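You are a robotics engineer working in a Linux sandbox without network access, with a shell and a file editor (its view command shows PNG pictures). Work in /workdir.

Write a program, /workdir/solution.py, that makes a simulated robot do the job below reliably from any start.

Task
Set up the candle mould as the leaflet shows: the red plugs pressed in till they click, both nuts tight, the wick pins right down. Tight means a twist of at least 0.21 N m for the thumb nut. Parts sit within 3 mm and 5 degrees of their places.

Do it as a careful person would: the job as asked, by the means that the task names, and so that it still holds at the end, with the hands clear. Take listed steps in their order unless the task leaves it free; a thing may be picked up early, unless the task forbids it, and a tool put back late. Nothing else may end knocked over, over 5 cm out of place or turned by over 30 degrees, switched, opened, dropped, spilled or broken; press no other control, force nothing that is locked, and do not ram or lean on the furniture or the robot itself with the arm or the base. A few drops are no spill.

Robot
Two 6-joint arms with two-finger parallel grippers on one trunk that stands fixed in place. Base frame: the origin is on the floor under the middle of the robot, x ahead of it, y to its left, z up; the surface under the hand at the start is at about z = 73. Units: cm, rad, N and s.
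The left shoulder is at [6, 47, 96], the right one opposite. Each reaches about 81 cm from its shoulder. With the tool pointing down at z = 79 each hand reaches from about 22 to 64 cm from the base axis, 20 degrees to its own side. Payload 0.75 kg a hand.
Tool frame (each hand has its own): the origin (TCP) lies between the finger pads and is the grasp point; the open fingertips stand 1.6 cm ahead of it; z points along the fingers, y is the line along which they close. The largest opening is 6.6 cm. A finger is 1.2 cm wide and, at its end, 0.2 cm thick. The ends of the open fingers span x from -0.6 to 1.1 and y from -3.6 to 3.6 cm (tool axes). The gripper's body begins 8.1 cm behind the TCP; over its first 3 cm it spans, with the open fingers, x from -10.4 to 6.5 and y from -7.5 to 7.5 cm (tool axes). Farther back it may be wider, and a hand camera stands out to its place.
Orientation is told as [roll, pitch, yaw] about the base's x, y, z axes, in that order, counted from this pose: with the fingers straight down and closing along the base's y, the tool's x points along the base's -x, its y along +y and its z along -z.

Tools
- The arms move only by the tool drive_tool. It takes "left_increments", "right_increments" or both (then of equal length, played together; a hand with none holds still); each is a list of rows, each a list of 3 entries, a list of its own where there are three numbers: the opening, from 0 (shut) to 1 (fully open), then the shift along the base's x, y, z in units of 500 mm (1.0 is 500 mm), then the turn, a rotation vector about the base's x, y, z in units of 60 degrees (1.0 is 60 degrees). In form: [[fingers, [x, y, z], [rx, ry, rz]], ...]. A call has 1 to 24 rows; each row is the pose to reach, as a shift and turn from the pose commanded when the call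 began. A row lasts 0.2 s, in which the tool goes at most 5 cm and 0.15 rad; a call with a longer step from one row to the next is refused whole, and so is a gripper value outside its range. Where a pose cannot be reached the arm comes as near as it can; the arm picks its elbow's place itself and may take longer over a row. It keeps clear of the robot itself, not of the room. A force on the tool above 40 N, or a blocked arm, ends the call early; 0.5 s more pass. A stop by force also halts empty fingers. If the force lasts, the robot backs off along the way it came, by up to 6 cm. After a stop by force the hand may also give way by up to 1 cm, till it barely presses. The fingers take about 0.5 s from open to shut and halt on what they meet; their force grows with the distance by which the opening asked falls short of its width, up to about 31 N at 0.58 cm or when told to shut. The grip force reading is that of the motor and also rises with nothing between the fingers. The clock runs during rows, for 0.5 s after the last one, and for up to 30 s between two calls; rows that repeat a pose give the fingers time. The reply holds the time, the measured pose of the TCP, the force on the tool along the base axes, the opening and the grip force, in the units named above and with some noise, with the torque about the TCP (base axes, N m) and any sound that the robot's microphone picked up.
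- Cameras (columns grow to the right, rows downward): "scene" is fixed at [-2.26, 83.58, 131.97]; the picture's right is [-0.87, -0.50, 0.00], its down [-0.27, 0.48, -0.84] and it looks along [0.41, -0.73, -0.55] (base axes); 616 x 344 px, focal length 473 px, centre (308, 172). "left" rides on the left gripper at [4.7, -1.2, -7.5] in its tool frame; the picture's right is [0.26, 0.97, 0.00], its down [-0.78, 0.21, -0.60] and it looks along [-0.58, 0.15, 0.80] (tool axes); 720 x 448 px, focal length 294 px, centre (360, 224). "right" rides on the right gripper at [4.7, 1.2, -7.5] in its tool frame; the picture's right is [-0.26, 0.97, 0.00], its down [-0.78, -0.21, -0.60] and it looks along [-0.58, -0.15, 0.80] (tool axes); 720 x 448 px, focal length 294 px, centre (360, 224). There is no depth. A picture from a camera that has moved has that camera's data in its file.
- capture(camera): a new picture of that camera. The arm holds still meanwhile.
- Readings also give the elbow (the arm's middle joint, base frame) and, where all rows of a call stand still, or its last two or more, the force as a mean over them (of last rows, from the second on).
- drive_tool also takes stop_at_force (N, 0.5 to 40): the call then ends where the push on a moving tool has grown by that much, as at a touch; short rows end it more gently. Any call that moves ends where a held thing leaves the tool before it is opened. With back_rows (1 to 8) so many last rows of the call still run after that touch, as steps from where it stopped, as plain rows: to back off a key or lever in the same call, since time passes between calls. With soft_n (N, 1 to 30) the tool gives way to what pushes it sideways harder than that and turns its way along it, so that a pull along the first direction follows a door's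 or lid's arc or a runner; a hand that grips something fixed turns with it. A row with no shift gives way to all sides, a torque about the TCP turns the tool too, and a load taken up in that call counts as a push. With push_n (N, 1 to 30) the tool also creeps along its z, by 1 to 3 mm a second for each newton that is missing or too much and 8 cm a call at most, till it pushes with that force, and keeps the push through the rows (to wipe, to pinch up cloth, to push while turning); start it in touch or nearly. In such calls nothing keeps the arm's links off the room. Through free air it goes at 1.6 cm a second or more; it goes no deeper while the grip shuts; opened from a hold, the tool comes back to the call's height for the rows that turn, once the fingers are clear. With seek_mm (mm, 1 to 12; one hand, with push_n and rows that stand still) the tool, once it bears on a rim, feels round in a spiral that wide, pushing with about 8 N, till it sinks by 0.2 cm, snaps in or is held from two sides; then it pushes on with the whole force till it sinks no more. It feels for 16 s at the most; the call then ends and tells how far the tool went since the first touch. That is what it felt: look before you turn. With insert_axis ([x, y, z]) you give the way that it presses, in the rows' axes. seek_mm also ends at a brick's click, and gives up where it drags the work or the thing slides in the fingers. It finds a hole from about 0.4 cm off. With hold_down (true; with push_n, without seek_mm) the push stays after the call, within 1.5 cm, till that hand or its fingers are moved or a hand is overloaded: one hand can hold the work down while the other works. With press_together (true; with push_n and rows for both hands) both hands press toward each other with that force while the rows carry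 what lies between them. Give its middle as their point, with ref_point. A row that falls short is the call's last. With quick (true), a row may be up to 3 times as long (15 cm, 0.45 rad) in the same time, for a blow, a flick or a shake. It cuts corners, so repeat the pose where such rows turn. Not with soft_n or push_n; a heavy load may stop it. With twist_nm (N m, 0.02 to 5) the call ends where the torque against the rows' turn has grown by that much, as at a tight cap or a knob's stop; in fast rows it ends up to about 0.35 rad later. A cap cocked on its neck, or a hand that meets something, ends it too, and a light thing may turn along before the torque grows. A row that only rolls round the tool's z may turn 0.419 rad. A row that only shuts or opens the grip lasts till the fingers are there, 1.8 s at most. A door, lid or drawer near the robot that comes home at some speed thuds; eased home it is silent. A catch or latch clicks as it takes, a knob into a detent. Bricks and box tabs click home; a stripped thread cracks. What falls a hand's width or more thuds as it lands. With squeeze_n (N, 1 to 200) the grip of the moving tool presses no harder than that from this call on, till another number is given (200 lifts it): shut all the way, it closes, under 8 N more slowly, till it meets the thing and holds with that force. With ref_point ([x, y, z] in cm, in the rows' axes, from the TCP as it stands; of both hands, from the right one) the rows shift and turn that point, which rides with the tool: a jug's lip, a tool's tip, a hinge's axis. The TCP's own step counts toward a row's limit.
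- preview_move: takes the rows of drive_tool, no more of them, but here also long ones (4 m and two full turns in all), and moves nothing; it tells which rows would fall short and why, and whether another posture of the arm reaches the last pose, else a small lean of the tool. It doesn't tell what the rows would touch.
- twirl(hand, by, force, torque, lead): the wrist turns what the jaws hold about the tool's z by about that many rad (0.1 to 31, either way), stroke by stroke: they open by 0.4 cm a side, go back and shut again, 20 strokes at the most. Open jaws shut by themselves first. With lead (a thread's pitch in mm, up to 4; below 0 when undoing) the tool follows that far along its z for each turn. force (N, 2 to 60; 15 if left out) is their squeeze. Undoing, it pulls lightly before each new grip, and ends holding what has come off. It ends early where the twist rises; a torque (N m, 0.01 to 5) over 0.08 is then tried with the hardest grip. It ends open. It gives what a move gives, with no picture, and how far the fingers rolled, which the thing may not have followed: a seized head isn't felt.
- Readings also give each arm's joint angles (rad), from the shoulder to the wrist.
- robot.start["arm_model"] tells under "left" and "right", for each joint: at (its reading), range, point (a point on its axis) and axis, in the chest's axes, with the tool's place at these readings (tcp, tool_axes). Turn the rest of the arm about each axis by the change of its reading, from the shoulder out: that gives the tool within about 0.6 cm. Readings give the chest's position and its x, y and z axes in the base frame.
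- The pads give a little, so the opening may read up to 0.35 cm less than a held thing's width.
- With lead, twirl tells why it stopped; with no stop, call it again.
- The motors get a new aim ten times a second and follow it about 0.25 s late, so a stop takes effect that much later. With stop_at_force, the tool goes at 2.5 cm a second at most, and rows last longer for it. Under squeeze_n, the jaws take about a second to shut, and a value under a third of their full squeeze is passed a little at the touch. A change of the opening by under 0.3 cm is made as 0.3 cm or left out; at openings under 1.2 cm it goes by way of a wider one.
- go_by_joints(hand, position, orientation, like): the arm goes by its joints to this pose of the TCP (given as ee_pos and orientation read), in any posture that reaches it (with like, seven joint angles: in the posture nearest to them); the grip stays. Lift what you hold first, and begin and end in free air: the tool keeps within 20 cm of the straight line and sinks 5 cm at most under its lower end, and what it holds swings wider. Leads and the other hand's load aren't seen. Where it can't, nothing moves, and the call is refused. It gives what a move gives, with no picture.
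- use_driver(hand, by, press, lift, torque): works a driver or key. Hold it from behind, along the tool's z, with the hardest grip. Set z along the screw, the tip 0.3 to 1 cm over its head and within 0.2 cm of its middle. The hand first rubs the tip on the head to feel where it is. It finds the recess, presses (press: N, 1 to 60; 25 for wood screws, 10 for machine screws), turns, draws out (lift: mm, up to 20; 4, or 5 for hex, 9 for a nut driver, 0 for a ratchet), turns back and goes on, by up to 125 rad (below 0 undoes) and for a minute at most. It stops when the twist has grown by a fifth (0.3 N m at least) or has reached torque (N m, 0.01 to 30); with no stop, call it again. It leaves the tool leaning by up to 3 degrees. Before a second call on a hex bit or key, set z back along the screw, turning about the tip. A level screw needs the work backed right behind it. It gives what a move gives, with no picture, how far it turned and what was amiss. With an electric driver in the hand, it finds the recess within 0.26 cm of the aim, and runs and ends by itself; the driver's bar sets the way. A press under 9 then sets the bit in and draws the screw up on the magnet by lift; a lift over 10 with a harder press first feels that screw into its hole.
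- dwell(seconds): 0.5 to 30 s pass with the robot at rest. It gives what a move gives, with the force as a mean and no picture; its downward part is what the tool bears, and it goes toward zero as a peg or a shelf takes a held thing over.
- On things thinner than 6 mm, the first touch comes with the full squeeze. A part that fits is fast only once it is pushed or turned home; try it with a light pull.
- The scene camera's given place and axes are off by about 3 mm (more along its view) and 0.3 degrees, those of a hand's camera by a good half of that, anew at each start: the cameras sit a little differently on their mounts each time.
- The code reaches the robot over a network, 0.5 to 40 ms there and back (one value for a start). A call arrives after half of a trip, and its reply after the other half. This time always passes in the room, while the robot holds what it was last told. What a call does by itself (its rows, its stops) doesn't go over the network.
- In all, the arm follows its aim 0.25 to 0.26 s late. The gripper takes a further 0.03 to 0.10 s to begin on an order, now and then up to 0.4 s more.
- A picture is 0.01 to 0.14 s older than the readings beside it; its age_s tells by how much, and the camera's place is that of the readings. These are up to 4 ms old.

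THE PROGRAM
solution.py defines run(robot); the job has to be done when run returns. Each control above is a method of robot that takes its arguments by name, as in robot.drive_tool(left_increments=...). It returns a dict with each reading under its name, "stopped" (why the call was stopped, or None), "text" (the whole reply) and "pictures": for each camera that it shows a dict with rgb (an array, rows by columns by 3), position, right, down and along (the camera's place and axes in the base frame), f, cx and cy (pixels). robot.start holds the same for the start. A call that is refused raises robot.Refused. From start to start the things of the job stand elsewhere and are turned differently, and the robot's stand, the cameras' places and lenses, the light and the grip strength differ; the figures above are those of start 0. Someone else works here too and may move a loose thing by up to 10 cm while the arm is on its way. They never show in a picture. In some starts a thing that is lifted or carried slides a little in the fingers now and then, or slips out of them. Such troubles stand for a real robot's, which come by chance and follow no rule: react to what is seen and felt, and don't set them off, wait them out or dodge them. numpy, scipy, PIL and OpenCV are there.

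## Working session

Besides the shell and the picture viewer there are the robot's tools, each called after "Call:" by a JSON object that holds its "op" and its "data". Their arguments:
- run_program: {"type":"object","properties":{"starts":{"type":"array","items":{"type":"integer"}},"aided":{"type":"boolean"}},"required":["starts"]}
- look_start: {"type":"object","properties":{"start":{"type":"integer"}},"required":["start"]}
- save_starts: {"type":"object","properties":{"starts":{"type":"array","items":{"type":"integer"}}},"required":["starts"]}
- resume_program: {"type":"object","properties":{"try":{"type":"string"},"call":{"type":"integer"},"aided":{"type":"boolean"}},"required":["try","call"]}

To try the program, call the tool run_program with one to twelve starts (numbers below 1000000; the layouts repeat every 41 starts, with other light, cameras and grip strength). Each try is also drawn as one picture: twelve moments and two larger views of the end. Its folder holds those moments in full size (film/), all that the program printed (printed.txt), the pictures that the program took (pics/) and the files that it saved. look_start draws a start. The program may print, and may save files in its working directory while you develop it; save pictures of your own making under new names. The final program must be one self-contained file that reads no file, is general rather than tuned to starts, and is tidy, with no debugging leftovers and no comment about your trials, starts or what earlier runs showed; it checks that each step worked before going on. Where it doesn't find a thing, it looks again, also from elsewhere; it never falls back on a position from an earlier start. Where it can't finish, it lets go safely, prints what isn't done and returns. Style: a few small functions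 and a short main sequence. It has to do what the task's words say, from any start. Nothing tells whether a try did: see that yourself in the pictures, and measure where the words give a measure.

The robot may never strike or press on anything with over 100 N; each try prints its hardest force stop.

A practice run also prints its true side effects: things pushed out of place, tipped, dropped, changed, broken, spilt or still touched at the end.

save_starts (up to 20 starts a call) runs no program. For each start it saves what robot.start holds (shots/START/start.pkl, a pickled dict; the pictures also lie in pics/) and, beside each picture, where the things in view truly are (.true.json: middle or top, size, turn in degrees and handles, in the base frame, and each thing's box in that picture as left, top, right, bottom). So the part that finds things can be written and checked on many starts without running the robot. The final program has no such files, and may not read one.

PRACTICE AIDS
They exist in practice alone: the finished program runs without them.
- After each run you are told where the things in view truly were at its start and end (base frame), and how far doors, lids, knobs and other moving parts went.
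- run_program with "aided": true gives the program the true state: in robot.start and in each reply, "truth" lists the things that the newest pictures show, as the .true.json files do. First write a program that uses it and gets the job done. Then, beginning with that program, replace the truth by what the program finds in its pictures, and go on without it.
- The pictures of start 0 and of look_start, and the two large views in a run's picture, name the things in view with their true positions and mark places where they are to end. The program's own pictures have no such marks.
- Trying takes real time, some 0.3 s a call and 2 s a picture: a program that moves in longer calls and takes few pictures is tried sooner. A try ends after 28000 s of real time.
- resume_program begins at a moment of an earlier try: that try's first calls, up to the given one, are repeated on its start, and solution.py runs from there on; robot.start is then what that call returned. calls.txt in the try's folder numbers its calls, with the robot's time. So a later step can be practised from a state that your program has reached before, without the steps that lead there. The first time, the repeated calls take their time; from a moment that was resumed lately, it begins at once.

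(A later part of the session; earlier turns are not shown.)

```bash
cd /workdir; cat src/e_plan.py
```

```text
# ---------------------------------------------------------------- planning

HOVER = 1.9                 # how high a part is held over its place
EASY, HARD = 1.4, 2.6       # costs of a carry


@dataclass(frozen=True)
class Hold:
    """A way to hold a part: the arm, the grip and the lean of the fingers."""
    arm: Arm
    grip: Grip
    tilt: float

    def tool(self):
        """The tool's pose in the part's frame."""
        return pose(self.grip.point + UP * 0.52 * abs(np.sin(self.tilt))) @ pointing(self.grip.yaw, self.tilt) @ pose(-TIP)

    def cost(self):
        return self.grip.cost + 0.4 * self.tilt ** 2 + 0.3 * (self.tilt < 0)


def rise(kind, T):
    """How far a part at T has to rise to come free."""
    return max(0, (kind.mouth if on_mould(T) else BLOCK_TOP * (kind is PINS)) - T[2, 3])


def stance(hold, kind, T, solids, turns):
    """The cost and the pose, turned as suits the hold best, in which a part at T can be gripped, let go and lifted."""
    arm, best = hold.arm, (np.inf, None)
    outward = bearing(arm.geometry.root(), T[:3, 3])
    yaws = [(0, heading(T) + half) for half in (0, np.pi)] if kind.long else [(abs(t) / 100, outward + t * DEG) for t in turns]
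    for cost, yaw in sorted(yaws):
        if cost > best[0]:
            break
        turned = flat(*T[:3, 3], yaw)
        tool = turned @ hold.tool()
        poses = [tool, tool @ BACK] + [pose(UP * z) @ tool for z in np.linspace(1, rise(kind, T) + HOVER, 3)]
        joints = list(takewhile(lambda q: q is not None, (arm.geometry.joints(P, 1 if on_mould(T) else 0.45) for P in poses)))
        if len(joints) < len(poses) or arm.gaps(joints[0], solids, hold.grip.span, False).min() < 0.12:
            continue
        gap = min(arm.gaps(q, solids, hold.grip.span, False).min() for q in joints[1:])
        _, _, elbow, _, wrist, _ = np.min(joints, 0)
        cost += 2 * max(0, 1.2 - gap) + 2 * max(0, 0.85 - elbow) + max(0, 0.6 - wrist)
        if gap > 0.2 and cost < best[0]:
            best = cost, turned
    return best[0] + hold.cost(), best[1]


@dataclass
class Carry:
    """A part, the way it is held, and its poses where it is taken and where it is left."""
    cost: float
    part: Part
    hold: Hold
    start: np.ndarray
    end: np.ndarray


def cheapest(part, starts, ends):
    """The best carry between two tables of stances, or None."""
    carries = [Carry(starts[h][0] + ends[h][0], part, h, starts[h][1], ends[h][1]) for h in starts if h in ends]
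    return min(carries, key=lambda c: c.cost, default=None)


def lowest_cost(table):
    return min((cost for cost, _ in table.values()), default=np.inf)


class Planner(Bench):
    """Chooses the next carry: to a part's place, on the way there, or out of the way."""

    def holds(self, kind, grips, tilts):
        return [Hold(arm, grip, t * DEG) for arm in self.arms for grip in grips for t in tilts if t <= kind.lean]

    def stances(self, kind, T, *skip, extra=(), holds=None, turns=range(-120, 121, 12)):
        """The holds that work for a part at T, each with its cost and the part's pose for it."""
        solids = np.vstack([TABLE, self.solids(*skip), *extra])
        holds = holds or self.holds(kind, kind.grips, (-30, -15, 0, 10, 20, 28, 35, 42, 50, 58, 66))
        table = {hold: stance(hold, kind, T, solids, turns) for hold in holds if hold not in self.failed}
        return {hold: entry for hold, entry in table.items() if entry[1] is not None}

    def tight_stances(self, part, *skip):
        """The best few of a closer search, for a part that is hard to get at."""
        holds = self.holds(part.kind, part.kind.tight_grips, range(-30, 76, 5))
        table = self.stances(part.kind, part.pose, part, *skip, holds=holds, turns=range(-180, 180, 3))
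        return dict(sorted(table.items(), key=lambda item: item[1][0])[:8])

    def loose(self, *kinds):
        parts = [p for p in self.parts if p.kind in kinds and not p.home]
        return sorted(parts, key=lambda p: distances(p.pose[None, :3, 3], BASE.faces[:1])[0])

    def open_spots(self, kind):
        """The places still to be filled, beginning at the end away from the parts."""
        filled = [p.pose[1, 3] for p in self.parts if p.kind is kind and p.home]
        side = np.sign(sum(p.pose[1, 3] for p in self.parts if p.kind is kind and not on_mould(p.pose)))
        return sorted((y for y in kind.spots if all(abs(y - f) > 1 for f in filled)), key=lambda y: y * side)

    def stations(self, part, near):
        """Free places where a part can wait, the nearest to a point first."""
        if part.kind is PINS:
            taken = [p.pose[1, 3] for p in self.parts if p.kind is PINS and on_mould(p.pose)]
            places = [flat(0, y, PINS.seat) for y in HOLES if all(abs(y - t) > 1 for t in taken)]
        else:
            solids, (low, high), margin = self.solids(part), self.work_area, 10 * part.kind.long
            places = [flat(x, y) for x in np.arange(low[0], 7, 2) for y in np.arange(low[1] + margin, high[1] - margin, 2)
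                      if abs(y) > 21 + margin or x < -10]
            places = (T for T in sorted(places, key=lambda T: norm(T[:2, 3] - near))
                      if distances(apply(T, part.kind.skin), solids).min() > 2)
        tried = [part.pose]
        for T in places:
            if len(tried) < 16 and all(norm((T - U)[:2, 3]) > 4.5 for U in tried):
                tried.append(T)
                yield T

    def shelve(self, part, near, next_cost):
        """A carry that takes a part to a station; next_cost tells what the step after that would cost."""
        starts = self.stances(part.kind, part.pose, part) or self.tight_stances(part)
        best, lowest = None, np.inf
        for T in self.stations(part, near) if starts else ():
            carry = cheapest(part, starts, self.stances(part.kind, T, part, holds=starts))
            cost = carry.cost + next_cost(T) if carry else np.inf
            if cost < lowest:
                best, lowest = carry, cost
            if lowest < lowest_cost(starts) + 2 * EASY:
                break
        return best

    def make_room(self, kind, T, works):
        """A carry that takes away a loose part in the way at T; works tells whether doing without some is enough."""
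        def gap(part):
            return distances(T[None, :3, 3], part.kind.shape.placed(part.pose)).min()

        blockers = sorted((p for p in self.loose(*KINDS[:-1]) if 0 < gap(p) + (p.pose is not T) < 15), key=gap)
        if not blockers or not works(*blockers):
            return None
        for part in blockers[::-1]:
            if works(*(p for p in blockers if p is not part)):
                blockers.remove(part)
        for part in blockers:
            away = (part.pose - T)[:2, 3]
            carry = self.shelve(part, T[:2, 3] + 25 * away / norm(away), lambda U: self.later(part, U) + 9 * (norm((U - T)[:2, 3]) < 18))
            if carry:
                return carry
        return None

    def free(self, part, near, next_cost):
        """A carry that shelves a part, or one that makes room to do so."""
        return self.shelve(part, near, next_cost) or self.make_room(
            part.kind, part.pose, lambda *skip: self.stances(part.kind, part.pose, part, *skip) or self.tight_stances(part, *skip))

    def toward(self, kind, y):
        """The next carry toward filling this place, or None."""
        seat, loose = flat(0, y, kind.seat), self.loose(kind)
        misplaced = [p for p in loose if norm((p.pose - seat)[:2, 3]) < 1]
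        ends = self.stances(kind, seat, *misplaced)

        def direct(part, T):
            return cheapest(part, self.stances(kind, T, part, holds=ends), ends)

        def onward(part, T, limit):
            carry = direct(part, T)
            return carry.cost if carry and carry.cost < limit else np.inf

        if not ends:
            carry = self.make_room(kind, seat, lambda *skip: self.stances(kind, seat, *misplaced, *skip))
        else:
            carries = []
            for part in misplaced or loose:
                carries.append(direct(part, part.pose))
                if carries[-1] and carries[-1].cost < (np.inf if part.waiting else EASY):
                    return carries[-1]
            carry = min(filter(None, carries), key=lambda c: c.cost, default=None)
            limit = carry.cost - 0.5 if carry else np.inf
            if limit > HARD - 0.5:
                middle = np.mean([arm.geometry.root()[:2, 3] for arm in self.arms], 0) + (29, 0)
                detours = (self.free(p, middle, lambda T: onward(p, T, limit)) for p in misplaced or loose)
                carry = next(filter(None, detours), carry)
        return carry

    def later(self, part, T):
        """What it would cost to take a part from T when its turn has come."""
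        earlier = KINDS[:KINDS.index(part.kind) + (not part.kind.long)]
        mould = [k.shape.placed(flat(0, y, k.seat)) for k in earlier for y in k.spots]
        return lowest_cost(self.stances(part.kind, T, part, *self.loose(*earlier), extra=mould))

    def rescue(self, part):
        """A carry that takes a part away from where the growing mould would shut it in, or None."""
        cost = self.later(part, part.pose)
        if part.waiting or cost < EASY or cost < lowest_cost(self.stances(part.kind, part.pose, part)) + 0.8 < np.inf:
            return None
        return self.free(part, (-14, part.pose[1, 3]), lambda T: self.later(part, T))

    def poke(self, part, *points):
        """The arm and the attitude with which shut fingertips best get to these points at a part, or None."""
        solids, best, best_score = np.vstack([TABLE, self.solids(part)]), None, 0
        for arm, tilt, turn in product(self.arms, range(10, 51, 10), range(-60, 61, 20)):
            hold = Hold(arm, Grip((0, 0, 0), 0, bearing(arm.geometry.root(), points[0]) + turn * DEG), tilt * DEG)
            joints = [arm.geometry.joints(pose(p) @ hold.tool() @ back, 1) for p in points for back in (np.eye(4), BACK)]
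            if all(q is not None for q in joints):
                score = min(min(arm.gaps(q, solids, 0).min() for q in joints), 1) - tilt / 400 - abs(turn) / 1000
                if score > best_score:
                    best, best_score = hold, score
        return best
```

```bash
cd /workdir; cat src/f_job.py; cat dev/harness.py dev/lg.py
```

```text
# ---------------------------------------------------------------- handling

SEATED = 0.3                # how far off its height a part may be seen
SPIRAL = [(0, 0), (0, 0), (0.12, 0), (-0.12, 0), (0, 0.12), (0, -0.12), (0.17, 0.17), (-0.17, -0.17), (0.17, -0.17), (-0.17, 0.17)]


class Lost(Trouble):
    """A part is not where it was thought to be."""


class Hands(Planner):
    """Picks parts up, puts them in or down, and looks at what came of it."""

    def approach(self, hold, T):
        """Brings the fingers, set for a hold, to just short of a part at T."""
        self.park(self.other(hold.arm))
        hold.arm.opening = hold.grip.span
        self.travel(hold.arm, hold.arm.geometry.joints(T @ hold.tool() @ BACK))

    def locate(self, arm, part, T):
        """The exact pose of a part that should be at T; a long one may have been slid along itself."""
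        kind, views, solids = part.kind, [self.look(arm)], [self.solids(part)]
        found = fit(views, kind.shape, T, standing(kind, 0.2), solids)
        print("    located", offset(inv(T) @ found.pose)[:3].round(2), round(found.match, 2), found.count, end=" ")  #D
        print("others", [(p.kind.name, round(float(norm((p.pose - T)[:2, 3]))), round(float(f.match), 2), f.count) for p in self.parts if p is not part and not on_mould(p.pose) for f in [fit(views, p.kind.shape, p.pose, standing(p.kind, 0.1), [self.solids(p)])] if f.count > 15 and f.match < 0.55])  #D
        rivals = [fit(views, kind.shape, found.pose @ pose((0, y, 0)), spread([0.1, 0.8, 0.05], [0.1 * DEG] * 3), solids)
                  for y in np.arange(-10, 11, 2) if y and kind.long]
        if rivals: print("    rivals", [(round(float(f.match), 2), f.count) for f in rivals])  #D
        if found.match < 0.45 or any(f.match * f.count > 1.12 * found.match * found.count and f.match > found.match for f in rivals):
            raise Lost(f"a {kind.name} is not where it was")
        return found.pose

    def lift(self, arm):
        arm.glide(pose(UP * (rise(arm.held.kind, arm.tool() @ arm.grip) + HOVER)) @ arm.tool())

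    def pick(self, carry):
        part, hold, arm, kind = carry.part, carry.hold, carry.hold.arm, carry.part.kind
        print("  pick", kind.name, carry.start[:3, 3].round(1), arm.side, "tilt", round(hold.tilt / DEG), hold.grip.point[1], "hd", round(heading(carry.start) / DEG), "to", carry.end[:3, 3].round(1), "hd", round(heading(carry.end) / DEG), "cost", round(carry.cost, 1), "t", arm.reply["time_s"], "call", self.robot.n)  #D
        self.approach(hold, carry.start)
        part.pose = self.locate(arm, part, carry.start)
        arm.settle(part.pose @ hold.tool(), [TIP], 0.15)
        arm.close(kind.squeeze)
        print("    width", arm.width, arm.reply[arm.side + "_finger_force"], "off", (apply(inv(arm.tool()) @ part.pose, hold.grip.point) - TIP).round(2))  #D
        if not arm.grips(hold):
            raise Trouble(f"the fingers missed a {kind.name}")
        arm.held, arm.hold, arm.grip = part, hold, inv(arm.tool()) @ part.pose
        arm.grip[1, 3] -= apply(arm.grip, hold.grip.point)[1]
        self.lift(arm)

    def bring(self, arm, T):
        self.travel(arm, arm.geometry.joints(T @ inv(arm.grip)))

    def let_go(self, arm, hold):
        if arm.held:
            arm.held.pose = arm.tool() @ arm.grip
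        arm.held, arm.opening = None, hold.grip.span
        arm.press(TIP, 0)
        arm.glide(arm.tool() @ BACK)

    def regard(self, arm, helped=()):
        """Measures how the held part sits in the fingers, where it may have slid."""
        kind = arm.held.kind
        if not arm.grips(arm.hold):
            raise Lost(f"a {kind.name} has slipped out of the fingers")
        views = [self.look(arm), *helped]
        tool = views[0].camera @ inv(arm.lens)
        give = max(0, 1 - (arm.width + 0.1) / kind.width) * (kind is PLUGS)
        squash = np.diag([1 + give / 6, 1 - give, 1, 1])
        fits = []
        for slide in (0.12, 0.7):
            doubt = carried(spread([slide, 0.04, slide], np.array([1, 12 * slide, 1]) * DEG), inv(arm.grip) @ pose(TIP))
            fits.append(fit(views, kind.shape, tool @ arm.grip @ squash, doubt, [self.solids()]))
        found = fits[int(fits[1].match > fits[0].match + 0.1)]
        u, _, vt = np.linalg.svd((found.pose @ inv(squash))[:3, :3])
        found.pose[:3, :3] = u @ vt
        change = offset(inv(tool @ arm.grip) @ found.pose)  #D
        print("    in hand", (change[:3] * 10).round(1), (change[3:] / DEG).round(1), [round(float(f.match), 2) for f in fits], found.count, "base", [(round(float(v.found.match), 2), v.found.count) for v in views], ((tool - arm.tool())[:3, 3] * 10).round(1), "SLID" * bool(norm(change[:3]) > 0.4))  #D
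        if found.match > 0.45:
            arm.grip = inv(tool) @ found.pose
        if getattr(self.robot, "truth", None): self.robot.tell(self, arm, tool @ arm.grip)  #D

    def view_of(self, arm, target):
        """A slanting view of a point; none if this arm's camera can't get there."""
        q = next(self.viewpoints(arm, target, bearing(arm.geometry.root(), target), 45 * DEG, 24), None)
        if q is None:
            return []
        self.travel(arm, q)
        return [self.look(arm)]

    def report(self, arm, tag, T):  #D
        P = arm.tool() @ arm.grip  #D
        print("     ", tag, (P[:3, 3] - T[:3, 3] * (1, 1, 0)).round(2), (swing(inv(T) @ P) / DEG).round(1), arm.reply.get(arm.side + "_mean force", arm.reply[arm.side + "_contact_force"]), arm.width, self.clicks())  #D

    def clicks(self):
        """How many plugs have snapped in and not popped out again."""
        return sum(arm.heard.count("snap") - arm.heard.count("pop") for arm in self.arms)

    def insert(self, arm, T):
        """Lowers the held part into its place at T, feeling for the way in, and presses it home."""
        kind, clicks = arm.held.kind, self.clicks()
        seat, mouth = T[2, 3], T[2, 3] + rise(kind, T)
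        feet = [(0, y, 0) for y in POSTS] if kind.long else [(0, 0, 0)]

        def at(z, x=0, y=0):
            return pose((x, y, z - seat)) @ T @ inv(arm.grip)

        self.bring(arm, at(mouth + HOVER) @ arm.grip)
        for x, y in SPIRAL:
            self.regard(arm, self.view_of(self.other(arm), T[:3, 3] + UP * (mouth - seat)) if kind is PINS else ())
            arm.settle(at(mouth + 0.3, x, y), apply(arm.grip, feet), kind.care)
            arm.glide(at(mouth - 0.8, x, y), pace=0.35)
            self.report(arm, "probe", T)  #D
            if apply(arm.tool() @ arm.grip, feet)[:, 2].max() < mouth - 0.3:
                break
            arm.glide(at(mouth + 1))
        else:
            raise Trouble(f"a {kind.name} does not go into its place")
        arm.glide(at(seat), pace=0.8)
        self.report(arm, "down", T)  #D
        for extra in (0,) if kind.long else (0, 4, 8):
            arm.press(arm.grip[:3, 3], kind.push + extra)
            self.report(arm, kind.push + extra, T)  #D
            if self.clicks() > clicks if kind is PLUGS else (arm.tool() @ arm.grip)[2, 3] < seat + 0.15:
                return
        if kind is PLUGS:
            raise Trouble("a plug does not click")

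    def set_down(self, arm, T):
        self.bring(arm, pose(UP * HOVER) @ T)
        self.regard(arm)
        arm.settle(pose(UP * 0.2) @ T @ inv(arm.grip), [TIP], 0.2)
        arm.glide(pose(-UP * 0.2) @ T @ inv(arm.grip), pace=0.4)

    def put(self, arm, T):
        (self.insert if rise(arm.held.kind, T) else self.set_down)(arm, T)
        self.let_go(arm, arm.hold)

    def judge(self, views, part, T):
        """The fit of a part that should sit as at T, and how far above or below that it is at most."""
        kind, side = part.kind, 0.06 if part.kind.long and on_mould(T) else 0.15
        near, far = (fit(views, kind.shape, T, spread([side, side, z], [tilt * DEG] * 2, side / 13), [self.solids(part)])
                     for z, tilt in ((0.15, 0.7), (0.6, 2.5)))
        found = far if far.match > near.match + 0.07 else near
        error = abs(apply(found.pose, kind.skin) - apply(T, kind.skin))[:, 2].max()
        print("    check", kind.name, (offset(inv(T) @ found.pose)[:3] * 10).round(1), (offset(inv(T) @ found.pose)[3:] / DEG).round(1), round(near.match, 2), round(far.match, 2), found.count, "error", round(error, 2), end="")  #D
        self.robot.tell(self, None, T, part.kind) if getattr(self.robot, "truth", None) else print()  #D
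        return found, error

    def check(self, arm, part, T):
        """Whether a part sits as at T, by a second view if need be; its pose becomes T if so, else the one seen."""
        views = [self.look(arm)]
        found, error = self.judge(views, part, T)
        if found.match < 0.6 or error > SEATED:
            found, error = self.judge(views + self.view_of(arm, apply(T, part.kind.patch)), part, T)
        if found.match < 0.45:
            raise Lost(f"a {part.kind.name} is not where it was left")
        part.pose = T if error <= SEATED else found.pose
        return error <= SEATED

    def tamp(self, part, T):
        """Presses with shut fingers on a long part that has stuck on its way down to T, near its higher end."""
        point = max(apply(part.pose, [(0, y, part.kind.patch[2]) for y in (-5, 5)]), key=lambda p: p[2])
        hold = self.poke(part, point, point + UP * (T - part.pose)[2, 3])
        print("  tamp", point, hold and (hold.arm.side, hold.tilt))  #D
        if hold is None:
            return False
        self.approach(hold, pose(point))
        hold.arm.settle(pose(point + UP * 0.3) @ hold.tool(), [TIP], 0.2)
        hold.arm.glide(flat(*point[:2], T[2, 3] + part.kind.patch[2]) @ hold.tool(), pace=0.3)
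        hold.arm.press(TIP, 6)
        self.let_go(hold.arm, hold)
        return self.check(hold.arm, part, T)

    def shove(self, part):
        """Pushes a long part that lies too close to the base along itself, till one of its ends stands free."""
        for way in sorted((1, -1), key=lambda way: -way * part.pose[1, 3]):
            T = part.pose @ flat(0, 0, 0, np.pi * (way * part.pose[1, 1] < 0))
            length = 19 - way * apply(T, (0, 13.5, 0))[1]
            points = apply(T, [(0, y, 0.3) for y in (-15.3, length - 14.2)])
            hold = self.poke(part, *points)
            print("  shove", way, length, points, hold and (hold.arm.side, hold.tilt, hold.grip.yaw))  #D
            if hold and length > 1 and distances(apply(T @ pose((0, length + 1, 0)), part.kind.skin), self.solids(part))[1:].min() > 0:
                self.approach(hold, pose(points[0]))
                hold.arm.settle(pose(points[0]) @ hold.tool(), [TIP], 0.2)
                hold.arm.glide(pose(points[1]) @ hold.tool(), pace=0.4)
                hold.arm.glide(pose(points[1] - T[:3, 1]) @ hold.tool())
                self.let_go(hold.arm, hold)
                self.find_anew(part)
                return True
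        return False

    def find_anew(self, part):
        self.parts.remove(part)
        self.search(part.pose[:3, 3])

    def recover(self, carry):
        """Frees the hand after a failed carry: a part still held goes back where it came from."""
        arm, part = carry.hold.arm, carry.part
        if arm.held and arm.grips(carry.hold):
            self.lift(arm)
            self.put(arm, carry.start)
        elif arm.held or norm((arm.tool() - part.pose @ carry.hold.tool())[:3, 3]) < 3:
            self.let_go(arm, carry.hold)
        if not on_mould(carry.start) or arm.held is None and not self.check(arm, part, carry.start):
            self.find_anew(part)

    def move(self, carry):
        """Tries a carry, and returns whether the part sits where it was to go."""
        arm, part = carry.hold.arm, carry.part
        try:
            self.pick(carry)
            self.put(arm, carry.end)
            part.waiting = True
            done = self.check(arm, part, carry.end) or part.kind.long and on_mould(carry.end) and self.tamp(part, carry.end)
        except Trouble as trouble:
            print(f"Trying again, since {trouble}.")
            self.failed += [] if isinstance(trouble, Lost) else [carry.hold]
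            self.recover(carry)
            return False
        self.failed = []
        return done


# ---------------------------------------------------------------- the nuts

NUT_DOWN = 13.73            # the height of a tight nut's foot
FLAT = 45 * DEG             # from one flat of a nut to the next
NOTCHES = 6                 # steps of a stroke in that angle
ACROSS_CORNERS = 2.8        # fingers that stand wider apart are not on the flats
FREE_FLATS = 44             # how far a nut runs before it nears the bar
TWIST = 0.3                 # N m


class Nut:
    """A nut on its post, and the strokes with which one hand turns it."""

    def __init__(self, job, part):
        self.job, self.part = job, part
        self.centre = flat(0, part.pose[1, 3], NUT_DOWN)
        solids = np.vstack([TABLE, job.solids(part)])
        holds = job.holds(NUTS, [Grip((0, 0, 0.5), 5.2)], (10, 20, 28, 35, 42))
        entries = {hold: stance(hold, NUTS, self.centre, solids, range(-24, 25, 12))[1] for hold in holds}
        arcs = {hold: self.arc(hold, solids) for hold in holds if entries[hold] is not None}
        if all(len(arc) < 2 * NOTCHES for arc in arcs.values()):
            raise Trouble("no hand can turn a nut")
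        self.hold = max(arcs, key=lambda hold: (len(arcs[hold]) - NOTCHES) * (1 - 0.5 * hold.tilt))
        self.arm, self.entry, self.path = self.hold.arm, entries[self.hold], arcs[self.hold]
        self.phase = 0          # the step of the path at which the fingers face two flats
        self.flats = 0.0        # how far the nut has been turned
        print("  screw", self.arm.side, round(self.hold.tilt / DEG), len(self.path) * 7.5, {(h.arm.side[0], round(h.tilt / DEG)): len(p) * 7.5 for h, p in arcs.items() if p})  #D

    def arc(self, hold, solids):
        """The joint angles of the longest clockwise stroke that a hold can give the nut."""
        arm, halves = hold.arm, []
        for way in (1, -1):
            yaws = bearing(arm.geometry.root(), self.centre[:3, 3]) + way * np.arange(0.5, 19) * FLAT / NOTCHES
            path = (arm.geometry.joints(self.centre @ about(2, yaw) @ hold.tool(), 1) for yaw in yaws)
            halves.append(list(takewhile(lambda q: q is not None and arm.gaps(q, solids, hold.grip.span).min() > 0.3, path)))
        return halves[0][::-1] + halves[1]

    def step(self):
        return int(np.argmin(norm(self.path - self.arm.q, axis=1)))

    def swing_to(self, step):
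        here = self.step()
        self.arm.follow(self.path[here:step + 1] if here < step else self.path[step:here + 1][::-1], 3.85)

    def take_hold(self, flats, squeeze):
        """Shuts the fingers on two flats; returns the steps for a stroke of up to so many flats."""
        for _ in range(3):
            starts = range(self.phase % NOTCHES, len(self.path), NOTCHES)
            flats = min(flats, len(starts) - 1)
            first = starts[(len(starts) - 1 - flats) // 2]
            self.swing_to(first)
            self.arm.close(squeeze)
            if abs(self.arm.width - ACROSS_CORNERS + 0.2) < 0.2:
                return first, first + flats * NOTCHES
            print("      corners", self.arm.width)  #D
            self.arm.open(self.hold.grip.span)
            self.phase += NOTCHES // 2
        raise Trouble("the fingers get no hold on a nut")

    def stroke(self, flats, squeeze, twist, pace):
        """Turns the nut by up to so many flats; returns whether it resisted with this twist."""
        first, last = self.take_hold(flats, squeeze)
        tight = False
        try:
            self.arm.follow(self.path[first:last + 1], pace, twist_nm=twist)
        except Stopped as stop:
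            last, tight = self.step(), "torque" in str(stop)
        self.phase = last
        self.flats += (last - first) / NOTCHES
        self.job.robot.nut(self.job, self.arm, self.part, self.hold, "%s %.2f %d-%d" % ("TIGHT" if tight else "turned", self.flats / 8, first, last), self.flats > 40)  #D
        self.arm.open(self.hold.grip.span)
        return tight

    def turn_to(self, flats, squeeze, twist, pace):
        """Comes to the nut, turns it on to so many flats in all or till it resists, and leaves it."""
        self.job.approach(self.hold, self.entry)
        self.arm.settle(self.entry @ self.hold.tool(), [TIP], 0.2)
        tight = False
        while not tight and self.flats < flats - 0.5:
            tight = self.stroke(round(flats - self.flats), squeeze, twist, pace)
        self.part.pose = self.centre
        self.swing_to(int(np.argmin(norm(self.path - self.arm.geometry.joints(self.entry @ self.hold.tool()), axis=1))))
        self.arm.glide(self.arm.tool() @ BACK)
        return tight


# ---------------------------------------------------------------- the job

class Job(Hands):
    def fill(self, kind, y):
        """Gets a part of this kind into its place at y."""
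        for _ in range(8):
            carry = self.toward(kind, y)
            if carry is None:
                self.retreat(kind)
            elif self.move(carry) and carry.part.kind is kind and norm(carry.end[:3, 3] - (0, y, kind.seat)) < 0.1:
                carry.part.home = True
                return
        raise Trouble(f"a {kind.name} could not be put in its place")

    def retreat(self, kind):
        """Does what may open a way where no carry was found."""
        if self.failed:
            self.failed = []
        elif self.missing(kind):
            self.search(np.zeros(3))
        elif not (kind.long and self.shove(self.loose(kind)[0])):
            raise Trouble(f"there is no way to bring a {kind.name} to its place")

    def rescue_all(self):
        """Moves out the parts that the growing mould would shut in."""
        for _ in range(6):
            carry = next(filter(None, map(self.rescue, self.loose(TUBES, PANS, BARS, NUTS))), None)
            if carry is None:
                return
            self.move(carry)

    def step(self, kind):
        if kind in (PLUGS, TUBES):
            self.rescue_all()
        for y in self.open_spots(kind):
            self.fill(kind, y)

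    def tighten(self):
        """Runs both nuts down, then tightens them by turns, so that the pan stays level on the tubes."""
        nuts = [Nut(self, part) for part in self.parts if part.kind is NUTS]
        for nut in nuts:
            nut.turn_to(FREE_FLATS, 15, TWIST, 3.85)
        self.robot.checkpoint(self, "down", nuts)  #D
        for flats in range(FREE_FLATS + 1, FREE_FLATS + 13):
            nuts.reverse()
            if all([nut.turn_to(flats, 200, TWIST, 1) for nut in nuts]):
                return
        print("NOT TIGHT")  #D
        return  #D
        raise Trouble("the nuts do not come tight")

    def inspect(self):
        """Looks the finished mould over from both sides."""
        views = []
        for arm in self.arms:
            self.park(self.other(arm))
            views += self.view_of(arm, np.array([0, 5 * arm.sign, 11]))
        for part in self.parts:
            found, error = self.judge(views, part, part.pose)
            if found.match > 0.6 and error > 1.5 * SEATED:
                raise Trouble(f"a {part.kind.name} does not sit right")
        if self.clicks() < len(HOLES):
            raise Trouble("a plug has come loose")

    def withdraw(self):
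        """Lays down what a hand still holds, and takes both hands away."""
        for arm in self.arms:
            with suppress(Trouble):
                self.park(arm)
            if arm.held:
                with suppress(Trouble):
                    arm.glide(pose(-UP * apply(arm.tool() @ arm.grip, arm.held.kind.skin)[:, 2].min()) @ arm.tool(), stop_at_force=10)
                with suppress(Trouble):
                    self.let_go(arm, arm.hold)
                    self.park(arm)


def run(robot):
    job = Job(robot)
    try:
        job.explore()
        robot.checkpoint(job, "explored", None)  #D
        for kind in (PLUGS, TUBES, PANS, BARS, NUTS):
            job.step(kind)
            robot.checkpoint(job, kind.name, None)  #D
        job.tighten()
        robot.checkpoint(job, "tight", None)  #D
        job.step(PINS)
        robot.checkpoint(job, "pin", None)  #D
        job.inspect()
        print("The candle mould is set up.")
    except (Trouble, robot.Refused) as trouble:
        robot.checkpoint(job, "trouble", None)  #D
        left = [kind.name + "s" * (len(kind.spots) > 1) for kind in KINDS if job.open_spots(kind)]
        print(f"Not done: {trouble}. Still to be put in place: {', '.join(left) or 'nothing'}.")
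    job.withdraw()
import pickle,cv2,time,numpy as np
np.set_printoptions(precision=2,suppress=True,linewidth=200)
def pack(r):
    r=dict(r)
    if r.get('pictures'): r['pictures']={k:dict(p,rgb=cv2.imencode('.png',p['rgb'],[cv2.IMWRITE_PNG_COMPRESSION,1])[1]) for k,p in r['pictures'].items()}
    return r
def unpack(r):
    r=dict(r)
    if r.get('pictures'): r['pictures']={k:dict(p,rgb=cv2.imdecode(p['rgb'],1)) for k,p in r['pictures'].items()}
    return r
import os,core
def now():
    open('tick','w').write('x'); return os.stat('tick').st_mtime
class Rec:
    """records all calls"""
    def __init__(s,robot,n=0):
        s.robot=robot; s.start=robot.start; s.Refused=robot.Refused; s.f=open('calls.pkl','wb'); s.n=n; s.t={}; s.last=now(); s.truth=s.start.get('truth')
        pickle.dump(('start',{},pack(s.start)),s.f)
    def nut(s,j,arm,nut,hold,tag,truth=False):
        P=arm.tool()@np.linalg.inv(hold.tool()); r=arm.reply; h=arm.side
        print('     ',tag,r['time_s'],(P[:3,3]-(0,nut.pose[1,3],13.73)).round(2),round(core.heading(P)/core.DEG),'F',r[h+'_contact_force'],'T',r[h+'_ft_torque'],arm.width,r[h+'_finger_force'],'clicks',j.clicks(),sum(a.heard.count('pop') for a in j.arms),end=' ')
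        if truth and s.truth:
            s.capture(camera=h); print([(t['centre'][2],t['yaw']) for t in s.truth if t['name']=='thumb nut' and t['centre'][2]>76],end='')
        print()
    def checkpoint(s,j,name,extra): j.extra=extra; save(j,name)
    def tell(s,j,arm,P,kind=None):
        kind=kind or arm.held.kind; name,h={'plug':('rubber plug',1.2),'tube':('mould tube',4.25),'pan':('pouring pan',.7),'bar':('wick bar',.6),'nut':('thumb nut',.75),'pin':('wick pin',6.5)}[kind.name]
        a=j.arms[0]; o=(a.mount[:3,3]-a.geometry.root()[:3,3]); o=np.array([round((o[0]-.2)/5)*5+.2,round(o[1]/5)*5,73])
        c=core.apply(P,(0,0,h)); t=[x for x in s.truth if x['name']==name]
        if not t: return
        x=min(t,key=lambda x:np.linalg.norm(np.array(x['centre'])-o-c)); print('         true-est',((np.array(x['centre'])-o-c)*10).round(1),x['yaw'],x['tilt'])
    def __getattr__(s,name):
        def call(**k):
            t=now(); a=s.t.setdefault('cpu',[0,0]); a[1]+=t-s.last; r=getattr(s.robot,name)(**k); s.n+=1; a=s.t.setdefault(name,[0,0]); a[0]+=1; s.last=now(); a[1]+=s.last-t
            if r.get('truth'): s.truth=r['truth']
            pickle.dump((name,k,pack(r)),s.f); s.f.flush(); return r
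        return call
def calls(run):
    f=open(f'/workdir/runs/{run}/calls.pkl','rb'); L=[]
    while True:
        try: L.append(pickle.load(f))
        except EOFError: return L
class End(BaseException): pass
class Replay:
    class Refused(Exception): pass
    def __init__(s,run,n=0):
        s.L=calls(run); s.start=unpack(s.L[0][2]); s.n=n; s.k=0; s.truth=None
    def __getattr__(s,name):
        def call(**k):
            s.k+=1; s.n+=1
            if s.k>=len(s.L) or s.L[s.k][0]!=name: raise End(f'{s.k} {name}')
            r=unpack(s.L[s.k][2]); s.truth=r.get('truth') or s.truth; return r
        return call
import io,core
NAMES=['PLUGS','TUBES','PANS','BARS','NUTS','PINS']
class P(pickle.Pickler):
    def persistent_id(s,o):
        if isinstance(o,(Rec,Replay)): return 'robot'
        if isinstance(o,core.Kind): return NAMES[core.KINDS.index(o)]
def save(job,name):
    P(open(f'state_{name}.pkl','wb')).dump((job,job.robot.n)); print('== checkpoint',name,'call',job.robot.n,'t',max(a.reply['time_s'] for a in job.arms),{k:(v[0],round(v[1])) for k,v in job.robot.t.items()})
def restore(run,name,robot):
    class U(pickle.Unpickler):
        def persistent_load(s,i): return robot if i=='robot' else getattr(core,i)
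    job,n=U(open(f'/workdir/runs/{run}/state_{name}.pkl','rb')).load(); robot.n=n; return job
def extra(r): return [l for l in r['text'].split('\n') if not l.startswith(('left_','right_','time','chest'))]
import sys
from harness import *
L=calls(sys.argv[1]); a=int(sys.argv[2]) if len(sys.argv)>2 else 1; b=int(sys.argv[3]) if len(sys.argv)>3 else 10**6
for n,(name,k,r) in list(enumerate(L))[a:b]:
    if name=='capture': print(n,name,k); continue
    s='left' if 'left_increments' in k or k.get('hand')=='left' else 'right'
    rows=k.get(s+'_increments')
    print(n,name[:5],s[0],r['time_s'],len(rows) if rows else '',(np.array(rows[-1][1])*50).round(2) if rows else '',r[s+'_ee_pos'],r[s+'_orientation'],r.get(s+'_mean force',r[s+'_contact_force']),r[s+'_grip_width'],r[s+'_finger_force'],{a:b for a,b in k.items() if 'incr' not in a},[e for e in extra(r) if 'joints allow' not in e])
```

```bash
cd /workdir; ls runs; ls runs/025*; ls runs/025*/* | head -60; cat dev/pw.py; du -sh runs; df -h /workdir | tail -1
```

```text
002_start1
005_start0
006_start5
007_start21
007_start23
007_start28
007_start8
008_start5
009_start12
009_start18
009_start37
009_start5
010_start5
011_start8
012_start8
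013_start8
014_start8
015_start0
015_start12
015_start3
015_start8
016_start0
016_start1
016_start19
016_start2
016_start3
016_start8
016_start9
017_start0
017_start1
017_start2
018_start0
018_start1
018_start12
018_start19
018_start2
018_start3
019_start3
020_start29
021_start12
022_start12
023_start12
024_start34
024_start39
024_start6
025_start0
025_start12
025_start18
025_start28
025_start3
025_start33
025_start34
025_start39
025_start5
025_start6
runs/025_start0:
calls.pkl
calls.txt
film
film.png
log.txt
pics
printed.txt
solution.py
state_bar.pkl
state_down.pkl
state_explored.pkl
state_nut.pkl
state_pan.pkl
state_plug.pkl
state_trouble.pkl
state_tube.pkl
tick

runs/025_start12:
calls.pkl
calls.txt
film
film.png
log.txt
pics
printed.txt
solution.py
state_bar.pkl
state_down.pkl
state_explored.pkl
state_nut.pkl
state_pan.pkl
state_pin.pkl
state_plug.pkl
state_tight.pkl
state_trouble.pkl
state_tube.pkl
tick

runs/025_start18:
calls.pkl
calls.txt
film
film.png
log.txt
pics
printed.txt
solution.py
state_explored.pkl
state_pan.pkl
state_plug.pkl
state_trouble.pkl
state_tube.pkl
tick

runs/025_start28:
calls.pkl
calls.txt
film
film.png
log.txt
pics
printed.txt
solution.py
state_bar.pkl
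state_down.pkl
state_explored.pkl
state_nut.pkl
state_pan.pkl
state_pin.pkl
state_plug.pkl
state_tight.pkl
state_tube.pkl
tick

runs/025_start3:
calls.pkl
calls.txt
film
film.png
log.txt
pics
printed.txt
solution.py
state_explored.pkl
state_trouble.pkl
tick

runs/025_start33:
calls.pkl
calls.txt
film
film.png
log.txt
pics
printed.txt
solution.py
state_explored.pkl
state_trouble.pkl
tick

runs/025_start34:
calls.pkl
calls.txt
film
film.png
log.txt
pics
printed.txt
solution.py
state_explored.pkl
state_pan.pkl
state_plug.pkl
state_trouble.pkl
state_tube.pkl
tick

runs/025_start39:
calls.pkl
calls.txt
film
film.png
log.txt
pics
printed.txt
solution.py
state_bar.pkl
state_down.pkl
state_explored.pkl
state_nut.pkl
state_pan.pkl
state_pin.pkl
state_plug.pkl
state_tight.pkl
state_tube.pkl
tick

runs/025_start5:
calls.pkl
calls.txt
film
film.png
log.txt
pics
printed.txt
solution.py
state_bar.pkl
state_down.pkl
state_explored.pkl
state_nut.pkl
state_pan.pkl
state_pin.pkl
state_plug.pkl
state_tight.pkl
state_tube.pkl
tick

runs/025_start6:
calls.pkl
calls.txt
film
film.png
log.txt
pics
printed.txt
solution.py
state_explored.pkl
state_trouble.pkl
tick
runs/025_start0/calls.pkl
runs/025_start0/calls.txt
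runs/025_start0/film.png
runs/025_start0/log.txt
runs/025_start0/printed.txt
runs/025_start0/solution.py
runs/025_start0/state_bar.pkl
runs/025_start0/state_down.pkl
runs/025_start0/state_explored.pkl
runs/025_start0/state_nut.pkl
runs/025_start0/state_pan.pkl
runs/025_start0/state_plug.pkl
runs/025_start0/state_trouble.pkl
runs/025_start0/state_tube.pkl
runs/025_start0/tick
runs/025_start12/calls.pkl
runs/025_start12/calls.txt
runs/025_start12/film.png
runs/025_start12/log.txt
runs/025_start12/printed.txt
runs/025_start12/solution.py
runs/025_start12/state_bar.pkl
runs/025_start12/state_down.pkl
runs/025_start12/state_explored.pkl
runs/025_start12/state_nut.pkl
runs/025_start12/state_pan.pkl
runs/025_start12/state_pin.pkl
runs/025_start12/state_plug.pkl
runs/025_start12/state_tight.pkl
runs/025_start12/state_trouble.pkl
runs/025_start12/state_tube.pkl
runs/025_start12/tick
runs/025_start18/calls.pkl
runs/025_start18/calls.txt
runs/025_start18/film.png
runs/025_start18/log.txt
runs/025_start18/printed.txt
runs/025_start18/solution.py
runs/025_start18/state_explored.pkl
runs/025_start18/state_pan.pkl
runs/025_start18/state_plug.pkl
runs/025_start18/state_trouble.pkl
runs/025_start18/state_tube.pkl
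runs/025_start18/tick
runs/025_start28/calls.pkl
runs/025_start28/calls.txt
runs/025_start28/film.png
runs/025_start28/log.txt
runs/025_start28/printed.txt
runs/025_start28/solution.py
runs/025_start28/state_bar.pkl
runs/025_start28/state_down.pkl
runs/025_start28/state_explored.pkl
runs/025_start28/state_nut.pkl
runs/025_start28/state_pan.pkl
runs/025_start28/state_pin.pkl
runs/025_start28/state_plug.pkl
runs/025_start28/state_tight.pkl
runs/025_start28/state_tube.pkl
runs/025_start28/tick
from harness import *
from core import *
import glob,os
rows=[]
for d in sorted(glob.glob('../runs/025_*')):
    run=os.path.basename(d); L=calls(run); truth=None
    for n,(name,k,r) in enumerate(L):
        if name=='capture' and r.get('truth'): truth=r['truth']
        if k.get('squeeze_n')==14:
            s='left' if 'left_increments' in k else 'right'; T=read_pose(r,s)
            p=min((t for t in truth if t['name']=='rubber plug'),key=lambda t:norm(np.array(t['centre'])-T[:3,3]))
            hd=np.arctan2(T[1,1],T[0,1])/DEG; tilt=np.arccos(-T[2,2])/DEG
            rows.append(((hd-p['yaw'])%90,r[s+'_grip_width'],r[s+'_finger_force'],tilt,run[4:],n,(hd-p['yaw'])%360,L[n-1][2][s+'_grip_width']))
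for x in sorted(rows): print('%3.0f w %.2f F %.1f tilt %2.0f %s %d  %3.0f pre %.2f'%x)
2.3G	runs
/dev/vda        252G  3.9G   78G   5% /
```

```bash
cd /workdir/runs; for s in 3 6 33; do echo "=== $s"; grep -v "^  found\|others" 025_start$s/log.txt | cut -c1-190 | head -75; done
```

```text
=== 3
left tips [-0.11  0.15 -0.13] 0.9 base [39.51 -6.25  0.28 -0.02 -0.01 -0.03] 0.88 148
right tips [-0.11  0.18 -0.04] 0.97 base [ 1.78  1.43  0.32 -0.03 -0.04  0.08] 0.92 159
leaflet [12.1   7.87  0.03  0.    0.    0.01] 0.93 block [  7.97 -24.49   0.05   0.     0.    -0.  ] 0.8
== checkpoint explored call 54 t 91.5 {'cpu': (0, 6), 'go_by_joints': (2, 3), 'drive_tool': (28, 90), 'capture': (24, 29)}
  pick nut [ 5.3 12.6  0.1] left tilt 0 0 hd -27 to [-13.4  19.1   0. ] hd -35 cost 2.0 t 51.7 call 54
       settle [1.9, 1.0]
    width 2.72 18.3 off [-0.01  0.   -0.1 ]
    in hand [ 2.6  0.7 -3.7] [-0.6 -3.  -0.3] [0.42, 0.53] 49 base [(0.98, 29)] [ 0.1 -0.   0.1] SLID
         true-est [-2.   0.9  2.9] 121.0 0
       settle [0.9]
    check nut [-0.2 -0.2 -3. ] [ 0.9 -1.7  0. ] 0.82 0.93 63 error 0.35         true-est [-1.8  0.4 -0.5] 121.0 0
    check nut [-1.4 -1.1  0.4] [ 0.2  0.4 -0. ] 0.69 0.66 129 error 0.06         true-est [-1.8  0.4 -0.5] 121.0 0
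  pick plug [-5.7 14.   0. ] left tilt 35 0 hd -30 to [ 0.  -7.5  1.2] hd -73 cost 1.1 t 157.8 call 74
       settle [1.0]
    width 2.59 9.6 off [0.22 0.06 0.27]
    in hand [1.  0.3 0.3] [-0.4 -1.2 -0. ] [0.8, 0.83] 48 base [(0.88, 55)] [0.1 0.1 0.2] 
         true-est [ 0.2  1.2 -0.3] -130.0 1
       settle [1.5, 0.8]
      probe [ 0.18 -0.27  1.95] [ 0.1 -0.7 -0. ] [-2.4, 4.2, 5.1] 2.83 0
    in hand [-0.6 -0.   0.3] [ 0.4 -1.  -0. ] [0.84, 0.85] 50 base [(0.76, 60)] [ 0.1  0.  -0.1] 
         true-est [ 0.1 -0.2 -0.5] -130.0 1
       settle [0.5]
      probe [-0.   -0.01  1.4 ] [ 0.1  0.  -0. ] [-3.4, 4.9, 2.4] 2.83 0
      down [-0.01 -0.01  1.4 ] [ 0.1  0.1 -0. ] [-2.9, 3.9, 0.9] 2.83 0
      22 [-0.01 -0.02  1.17] [-0.1 -0.1 -0.2] [-0.6, 0.8, 24.4] 2.83 1
    check plug [-0.4 -0.2  0.5] [-0.1  0.  -0. ] 0.8 0.86 43 error 0.05         true-est [0. 0. 0.] -130.0 0
  pick plug [-6.4 25.9 -0. ] left tilt 20 0 hd -68 to [ 0.  -2.5  1.2] hd -58 cost 0.7 t 209.0 call 98
       settle [0.3]
    width 3.05 12.0 off [ 0.27 -0.23  0.12]
    in hand [1.4 0.4 2.5] [-0.1 -0.3 -0.1] [0.42, 0.44] 47 base [(0.83, 43)] [0.1 0.1 0. ] 
         true-est [ 1.8 -0.9  1. ] 4.0 8
       settle [2.6, 0.7]
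      probe [ 0.26 -0.29  1.97] [ 0.  -0.9  0. ] [-0.8, 1.3, 3.8] 3.41 1
Trying again, since a plug has slipped out of the fingers.
== checkpoint trouble call 123 t 263.3 {'cpu': (0, 131), 'go_by_joints': (2, 3), 'drive_tool': (84, 335), 'capture': (37, 44)}
Not done: there is no way to bring a plug to its place. Still to be put in place: plugs, tubes, pan, bar, nuts, pins.
=== 6
left tips [ 0.14 -0.09 -0.05] 0.89 base [45.47 -8.18 -1.33  0.03  0.01  0.  ] 0.96 174
right tips [ 0.01  0.16 -0.17] 1.0 base [-2.09 -3.55 -1.44 -0.01  0.07 -0.03] 0.93 173
leaflet [12.46 -0.78  0.04 -0.    0.   -0.04] 0.88 block [  8.   -24.52   0.02  -0.     0.    -0.  ] 0.79
== checkpoint explored call 55 t 92.1 {'cpu': (0, 12), 'go_by_joints': (2, 2), 'drive_tool': (29, 89), 'capture': (24, 29)}
  pick plug [-4.8 21.2  0.1] right tilt 35 0 hd 35 to [ 0.  -7.5  1.2] hd -12 cost 1.0 t 92.1 call 55
       settle [1.1]
    width 2.46 11.2 off [ 0.33 -0.    0.28]
    in hand [ 0.6 -0.2  0.7] [-0.   0.2  0. ] [0.87, 0.87] 47 base [(0.9, 55)] [-0.1 -0.3 -0.2] 
         true-est [ 0.3 -0.4  0.1] -108.0 0
       settle [1.1, 3.2, 0.9]
      probe [0.04 0.06 1.37] [ 0.   0.1 -0. ] [-1.9, -2.2, 4.4] 2.79 0
      down [0.04 0.06 1.37] [ 0.   0.1 -0. ] [-0.6, -1.1, 2.7] 2.79 0
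      22 [0.03 0.02 1.2 ] [ 0.  0. -0.] [2.0, 1.5, 21.9] 2.81 1
    check plug [-0.1 -0.1  0.1] [ 0.1  0.1 -0. ] 0.86 0.89 43 error 0.01         true-est [0. 0. 0.] -109.0 0
  pick plug [-18.6  26.9   0. ] right tilt 28 0 hd 84 to [ 0.  -2.5  1.2] hd -19 cost 1.1 t 156.8 call 75
       settle [1.0]
    width 2.44 11.4 off [ 0.32 -0.07  0.23]
    in hand [-0.2 -0.2  1.2] [ 0.  -0.1  0. ] [0.91, 0.91] 48 base [(0.87, 56)] [-0.  -0.3 -0. ] 
         true-est [ 0.1  0.1 -1.1] -125.0 0
       settle [1.1, 1.6, 0.5]
      probe [0.01 0.07 1.42] [-0.  -0.   0.1] [-2.3, -1.4, 2.7] 2.75 1
      down [0.01 0.07 1.42] [-0.  -0.   0.1] [-1.3, -1.5, 2.3] 2.75 1
      22 [-0.    0.03  1.29] [-0.  -0.  -0.1] [-1.6, -2.9, 23.4] 2.77 2
    check plug [-0.7 -0.   0.3] [0.1 1.  0. ] 0.78 0.87 43 error 0.07         true-est [0. 0. 0.] -125.0 0
  pick plug [-19.6  16.2   0. ] right tilt 0 0 hd 69 to [0.  2.5 1.2] hd 45 cost 0.3 t 193.3 call 95
       settle [0.7]
    width 3.17 11.2 off [-0.02 -0.18 -0.01]
    in hand [ 6.1  0.1 -4.8] [ -0.2 -12.4   0. ] [0.42, 0.53] 52 base [(0.73, 38)] [-0.   0.  -0.1] SLID
         true-est [-2.6 -2.   6.5] -180.0 11
Trying again, since out of the right arm's reach.
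== checkpoint trouble call 104 t 210.4 {'cpu': (0, 95), 'go_by_joints': (2, 2), 'drive_tool': (70, 261), 'capture': (32, 39)}
Not done: the right arm has no clear way. Still to be put in place: plugs, tubes, pan, bar, nuts, pins.
=== 33
left tips [-0.12 -0.06  0.02] 0.92 base [50.7  -3.03 -0.75 -0.02  0.04  0.09] 0.94 144
right tips [-0.13 -0.28  0.17] 0.98 base [-0.14 -0.45  0.62  0.01 -0.03 -0.07] 0.96 141
leaflet [10.67 -0.78 -0.01  0.    0.   -0.  ] 0.87 block [  7.96 -24.5    0.07  -0.    -0.    -0.  ] 0.86
== checkpoint explored call 54 t 92.9 {'cpu': (0, 7), 'go_by_joints': (2, 3), 'drive_tool': (28, 88), 'capture': (24, 31)}
  pick tube [5.7 1.4 0. ] right tilt 35 0 hd 41 to [-17.2 -17.6   0. ] hd -5 cost 0.9 t 92.9 call 54
       settle [1.3]
    width 3.36 32.7 off [0.3  0.21 0.25]
    in hand [-0.  -0.1  0.3] [ 0.3 -0.2  0. ] [0.8, 0.79] 79 base [(1.0, 9)] [0. 0. 0.] 
         true-est [-0.1 -0.   0. ] 60.0 0
       settle [0.5]
    check tube [ 0.4 -1.  -0.2] [ 0.  -0.1 -0. ] 0.87 0.87 92 error 0.02         true-est [ 0.2 -1.8 -0.5] 60.0 0
  pick plug [-15.6  18.9  -0. ] right tilt 28 0 hd 77 to [ 0.  -7.5  1.2] hd -22 cost 1.0 t 146.7 call 69
       settle [2.1, 2.5, 2.2, 1.7]
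    width 2.54 11.6 off [0.32 0.28 0.28]
    in hand [-0.9 -0.2  1.6] [-0.  -0.4  0. ] [0.76, 0.89] 49 base [(0.82, 46)] [ 0.  -0.1 -0. ] 
         true-est [-0.5 -2.  -0.5] -66.0 1
       settle [0.7]
      probe [0.05 0.07 1.43] [ 0.2 -0.2  0.1] [-3.5, -1.8, 4.8] 2.74 0
      down [0.03 0.05 1.43] [ 0.1 -0.1 -0. ] [-2.1, -1.0, 3.9] 2.76 0
      22 [0.01 0.01 1.23] [ 0.1  0.1 -0.3] [-2.7, -2.8, 24.1] 2.76 1
    check plug [-0.3 -0.   0.2] [0.1 0.2 0. ] 0.84 0.86 44 error 0.03         true-est [0. 0. 0.] -66.0 0
  pick plug [-0.6 25.5  0. ] left tilt 42 0 hd 5 to [ 0.  -2.5  1.2] hd -39 cost 1.1 t 50.4 call 90
       settle [0.4]
    width 2.84 12.3 off [0.28 0.17 0.24]
    in hand [ 1.  -0.3  2. ] [-0.7 -0.9  0. ] [0.51, 0.5] 48 base [(0.93, 53)] [ 0.1 -0.1  0. ] 
         true-est [ 2.  -1.7 -0.6] -151.0 5
       settle [1.3, 0.8]
      probe [ 0.18 -0.18  2.06] [ 0.2 -0.5 -0.1] [-7.0, 11.3, 7.8] 2.82 1
    in hand [ 0.5 -0.  -0.3] [-0.  -0.3 -0. ] [0.52, 0.58] 48 base [(0.82, 54)] [ 0.  -0.1 -0. ] 
         true-est [ 1.6 -0.7 -0.6] -149.0 4
       settle [0.8]
      probe [ 0.26 -0.13  1.91] [ 0.2 -0.6  0. ] [-3.4, 5.4, 4.4] 3.16 1
    in hand [-2.2  0.  -1.9] [-0.3  1.6  0. ] [0.77, 0.84] 51 base [(0.75, 54)] [-0.1  0.  -0.1] 
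         true-est [ 1.  -0.6 -1.2] -144.0 3
       settle [0.8]
      probe [ 0.23 -0.28  2.08] [-0.2 -0.6 -0.2] [-4.4, 6.2, 6.2] 2.76 1
    in hand [-3.2  0.1  0.2] [0.5 7.9 0.1] [0.66, 0.8] 52 base [(0.85, 54)] [ 0.  -0.1 -0. ] 
         true-est [ 1.7 -0.5 -1.4] -143.0 8
       settle [1.9, 1.0]
      probe [-0.15  0.01  1.42] [ 0.  -0.1 -0.2] [-2.4, 4.8, 3.3] 2.76 1
      down [-0.06 -0.05  1.41] [0.1 0.1 0. ] [-6.5, 8.7, 6.2] 2.76 1
      22 [-0.06 -0.    1.14] [0.2 0.1 0. ] [-8.2, 9.6, 29.3] 2.78 2
    STOP ["left joints allow a turn about the tool's z of: [4.189, -1.745]", 'stopped in row 4 (left hand): the held thing left the tool; the commanded pose is now the measured one']
Trying again, since stopped in row 4 (left hand): the held thing left the tool; the commanded pose is now the measured one.
== checkpoint trouble call 139 t 280.4 {'cpu': (0, 112), 'go_by_joints': (3, 4), 'drive_tool': (98, 380), 'capture': (38, 49)}
Not done: there is no way to bring a plug to its place. Still to be put in place: plugs, tubes, pan, bar, nuts, pins.
```

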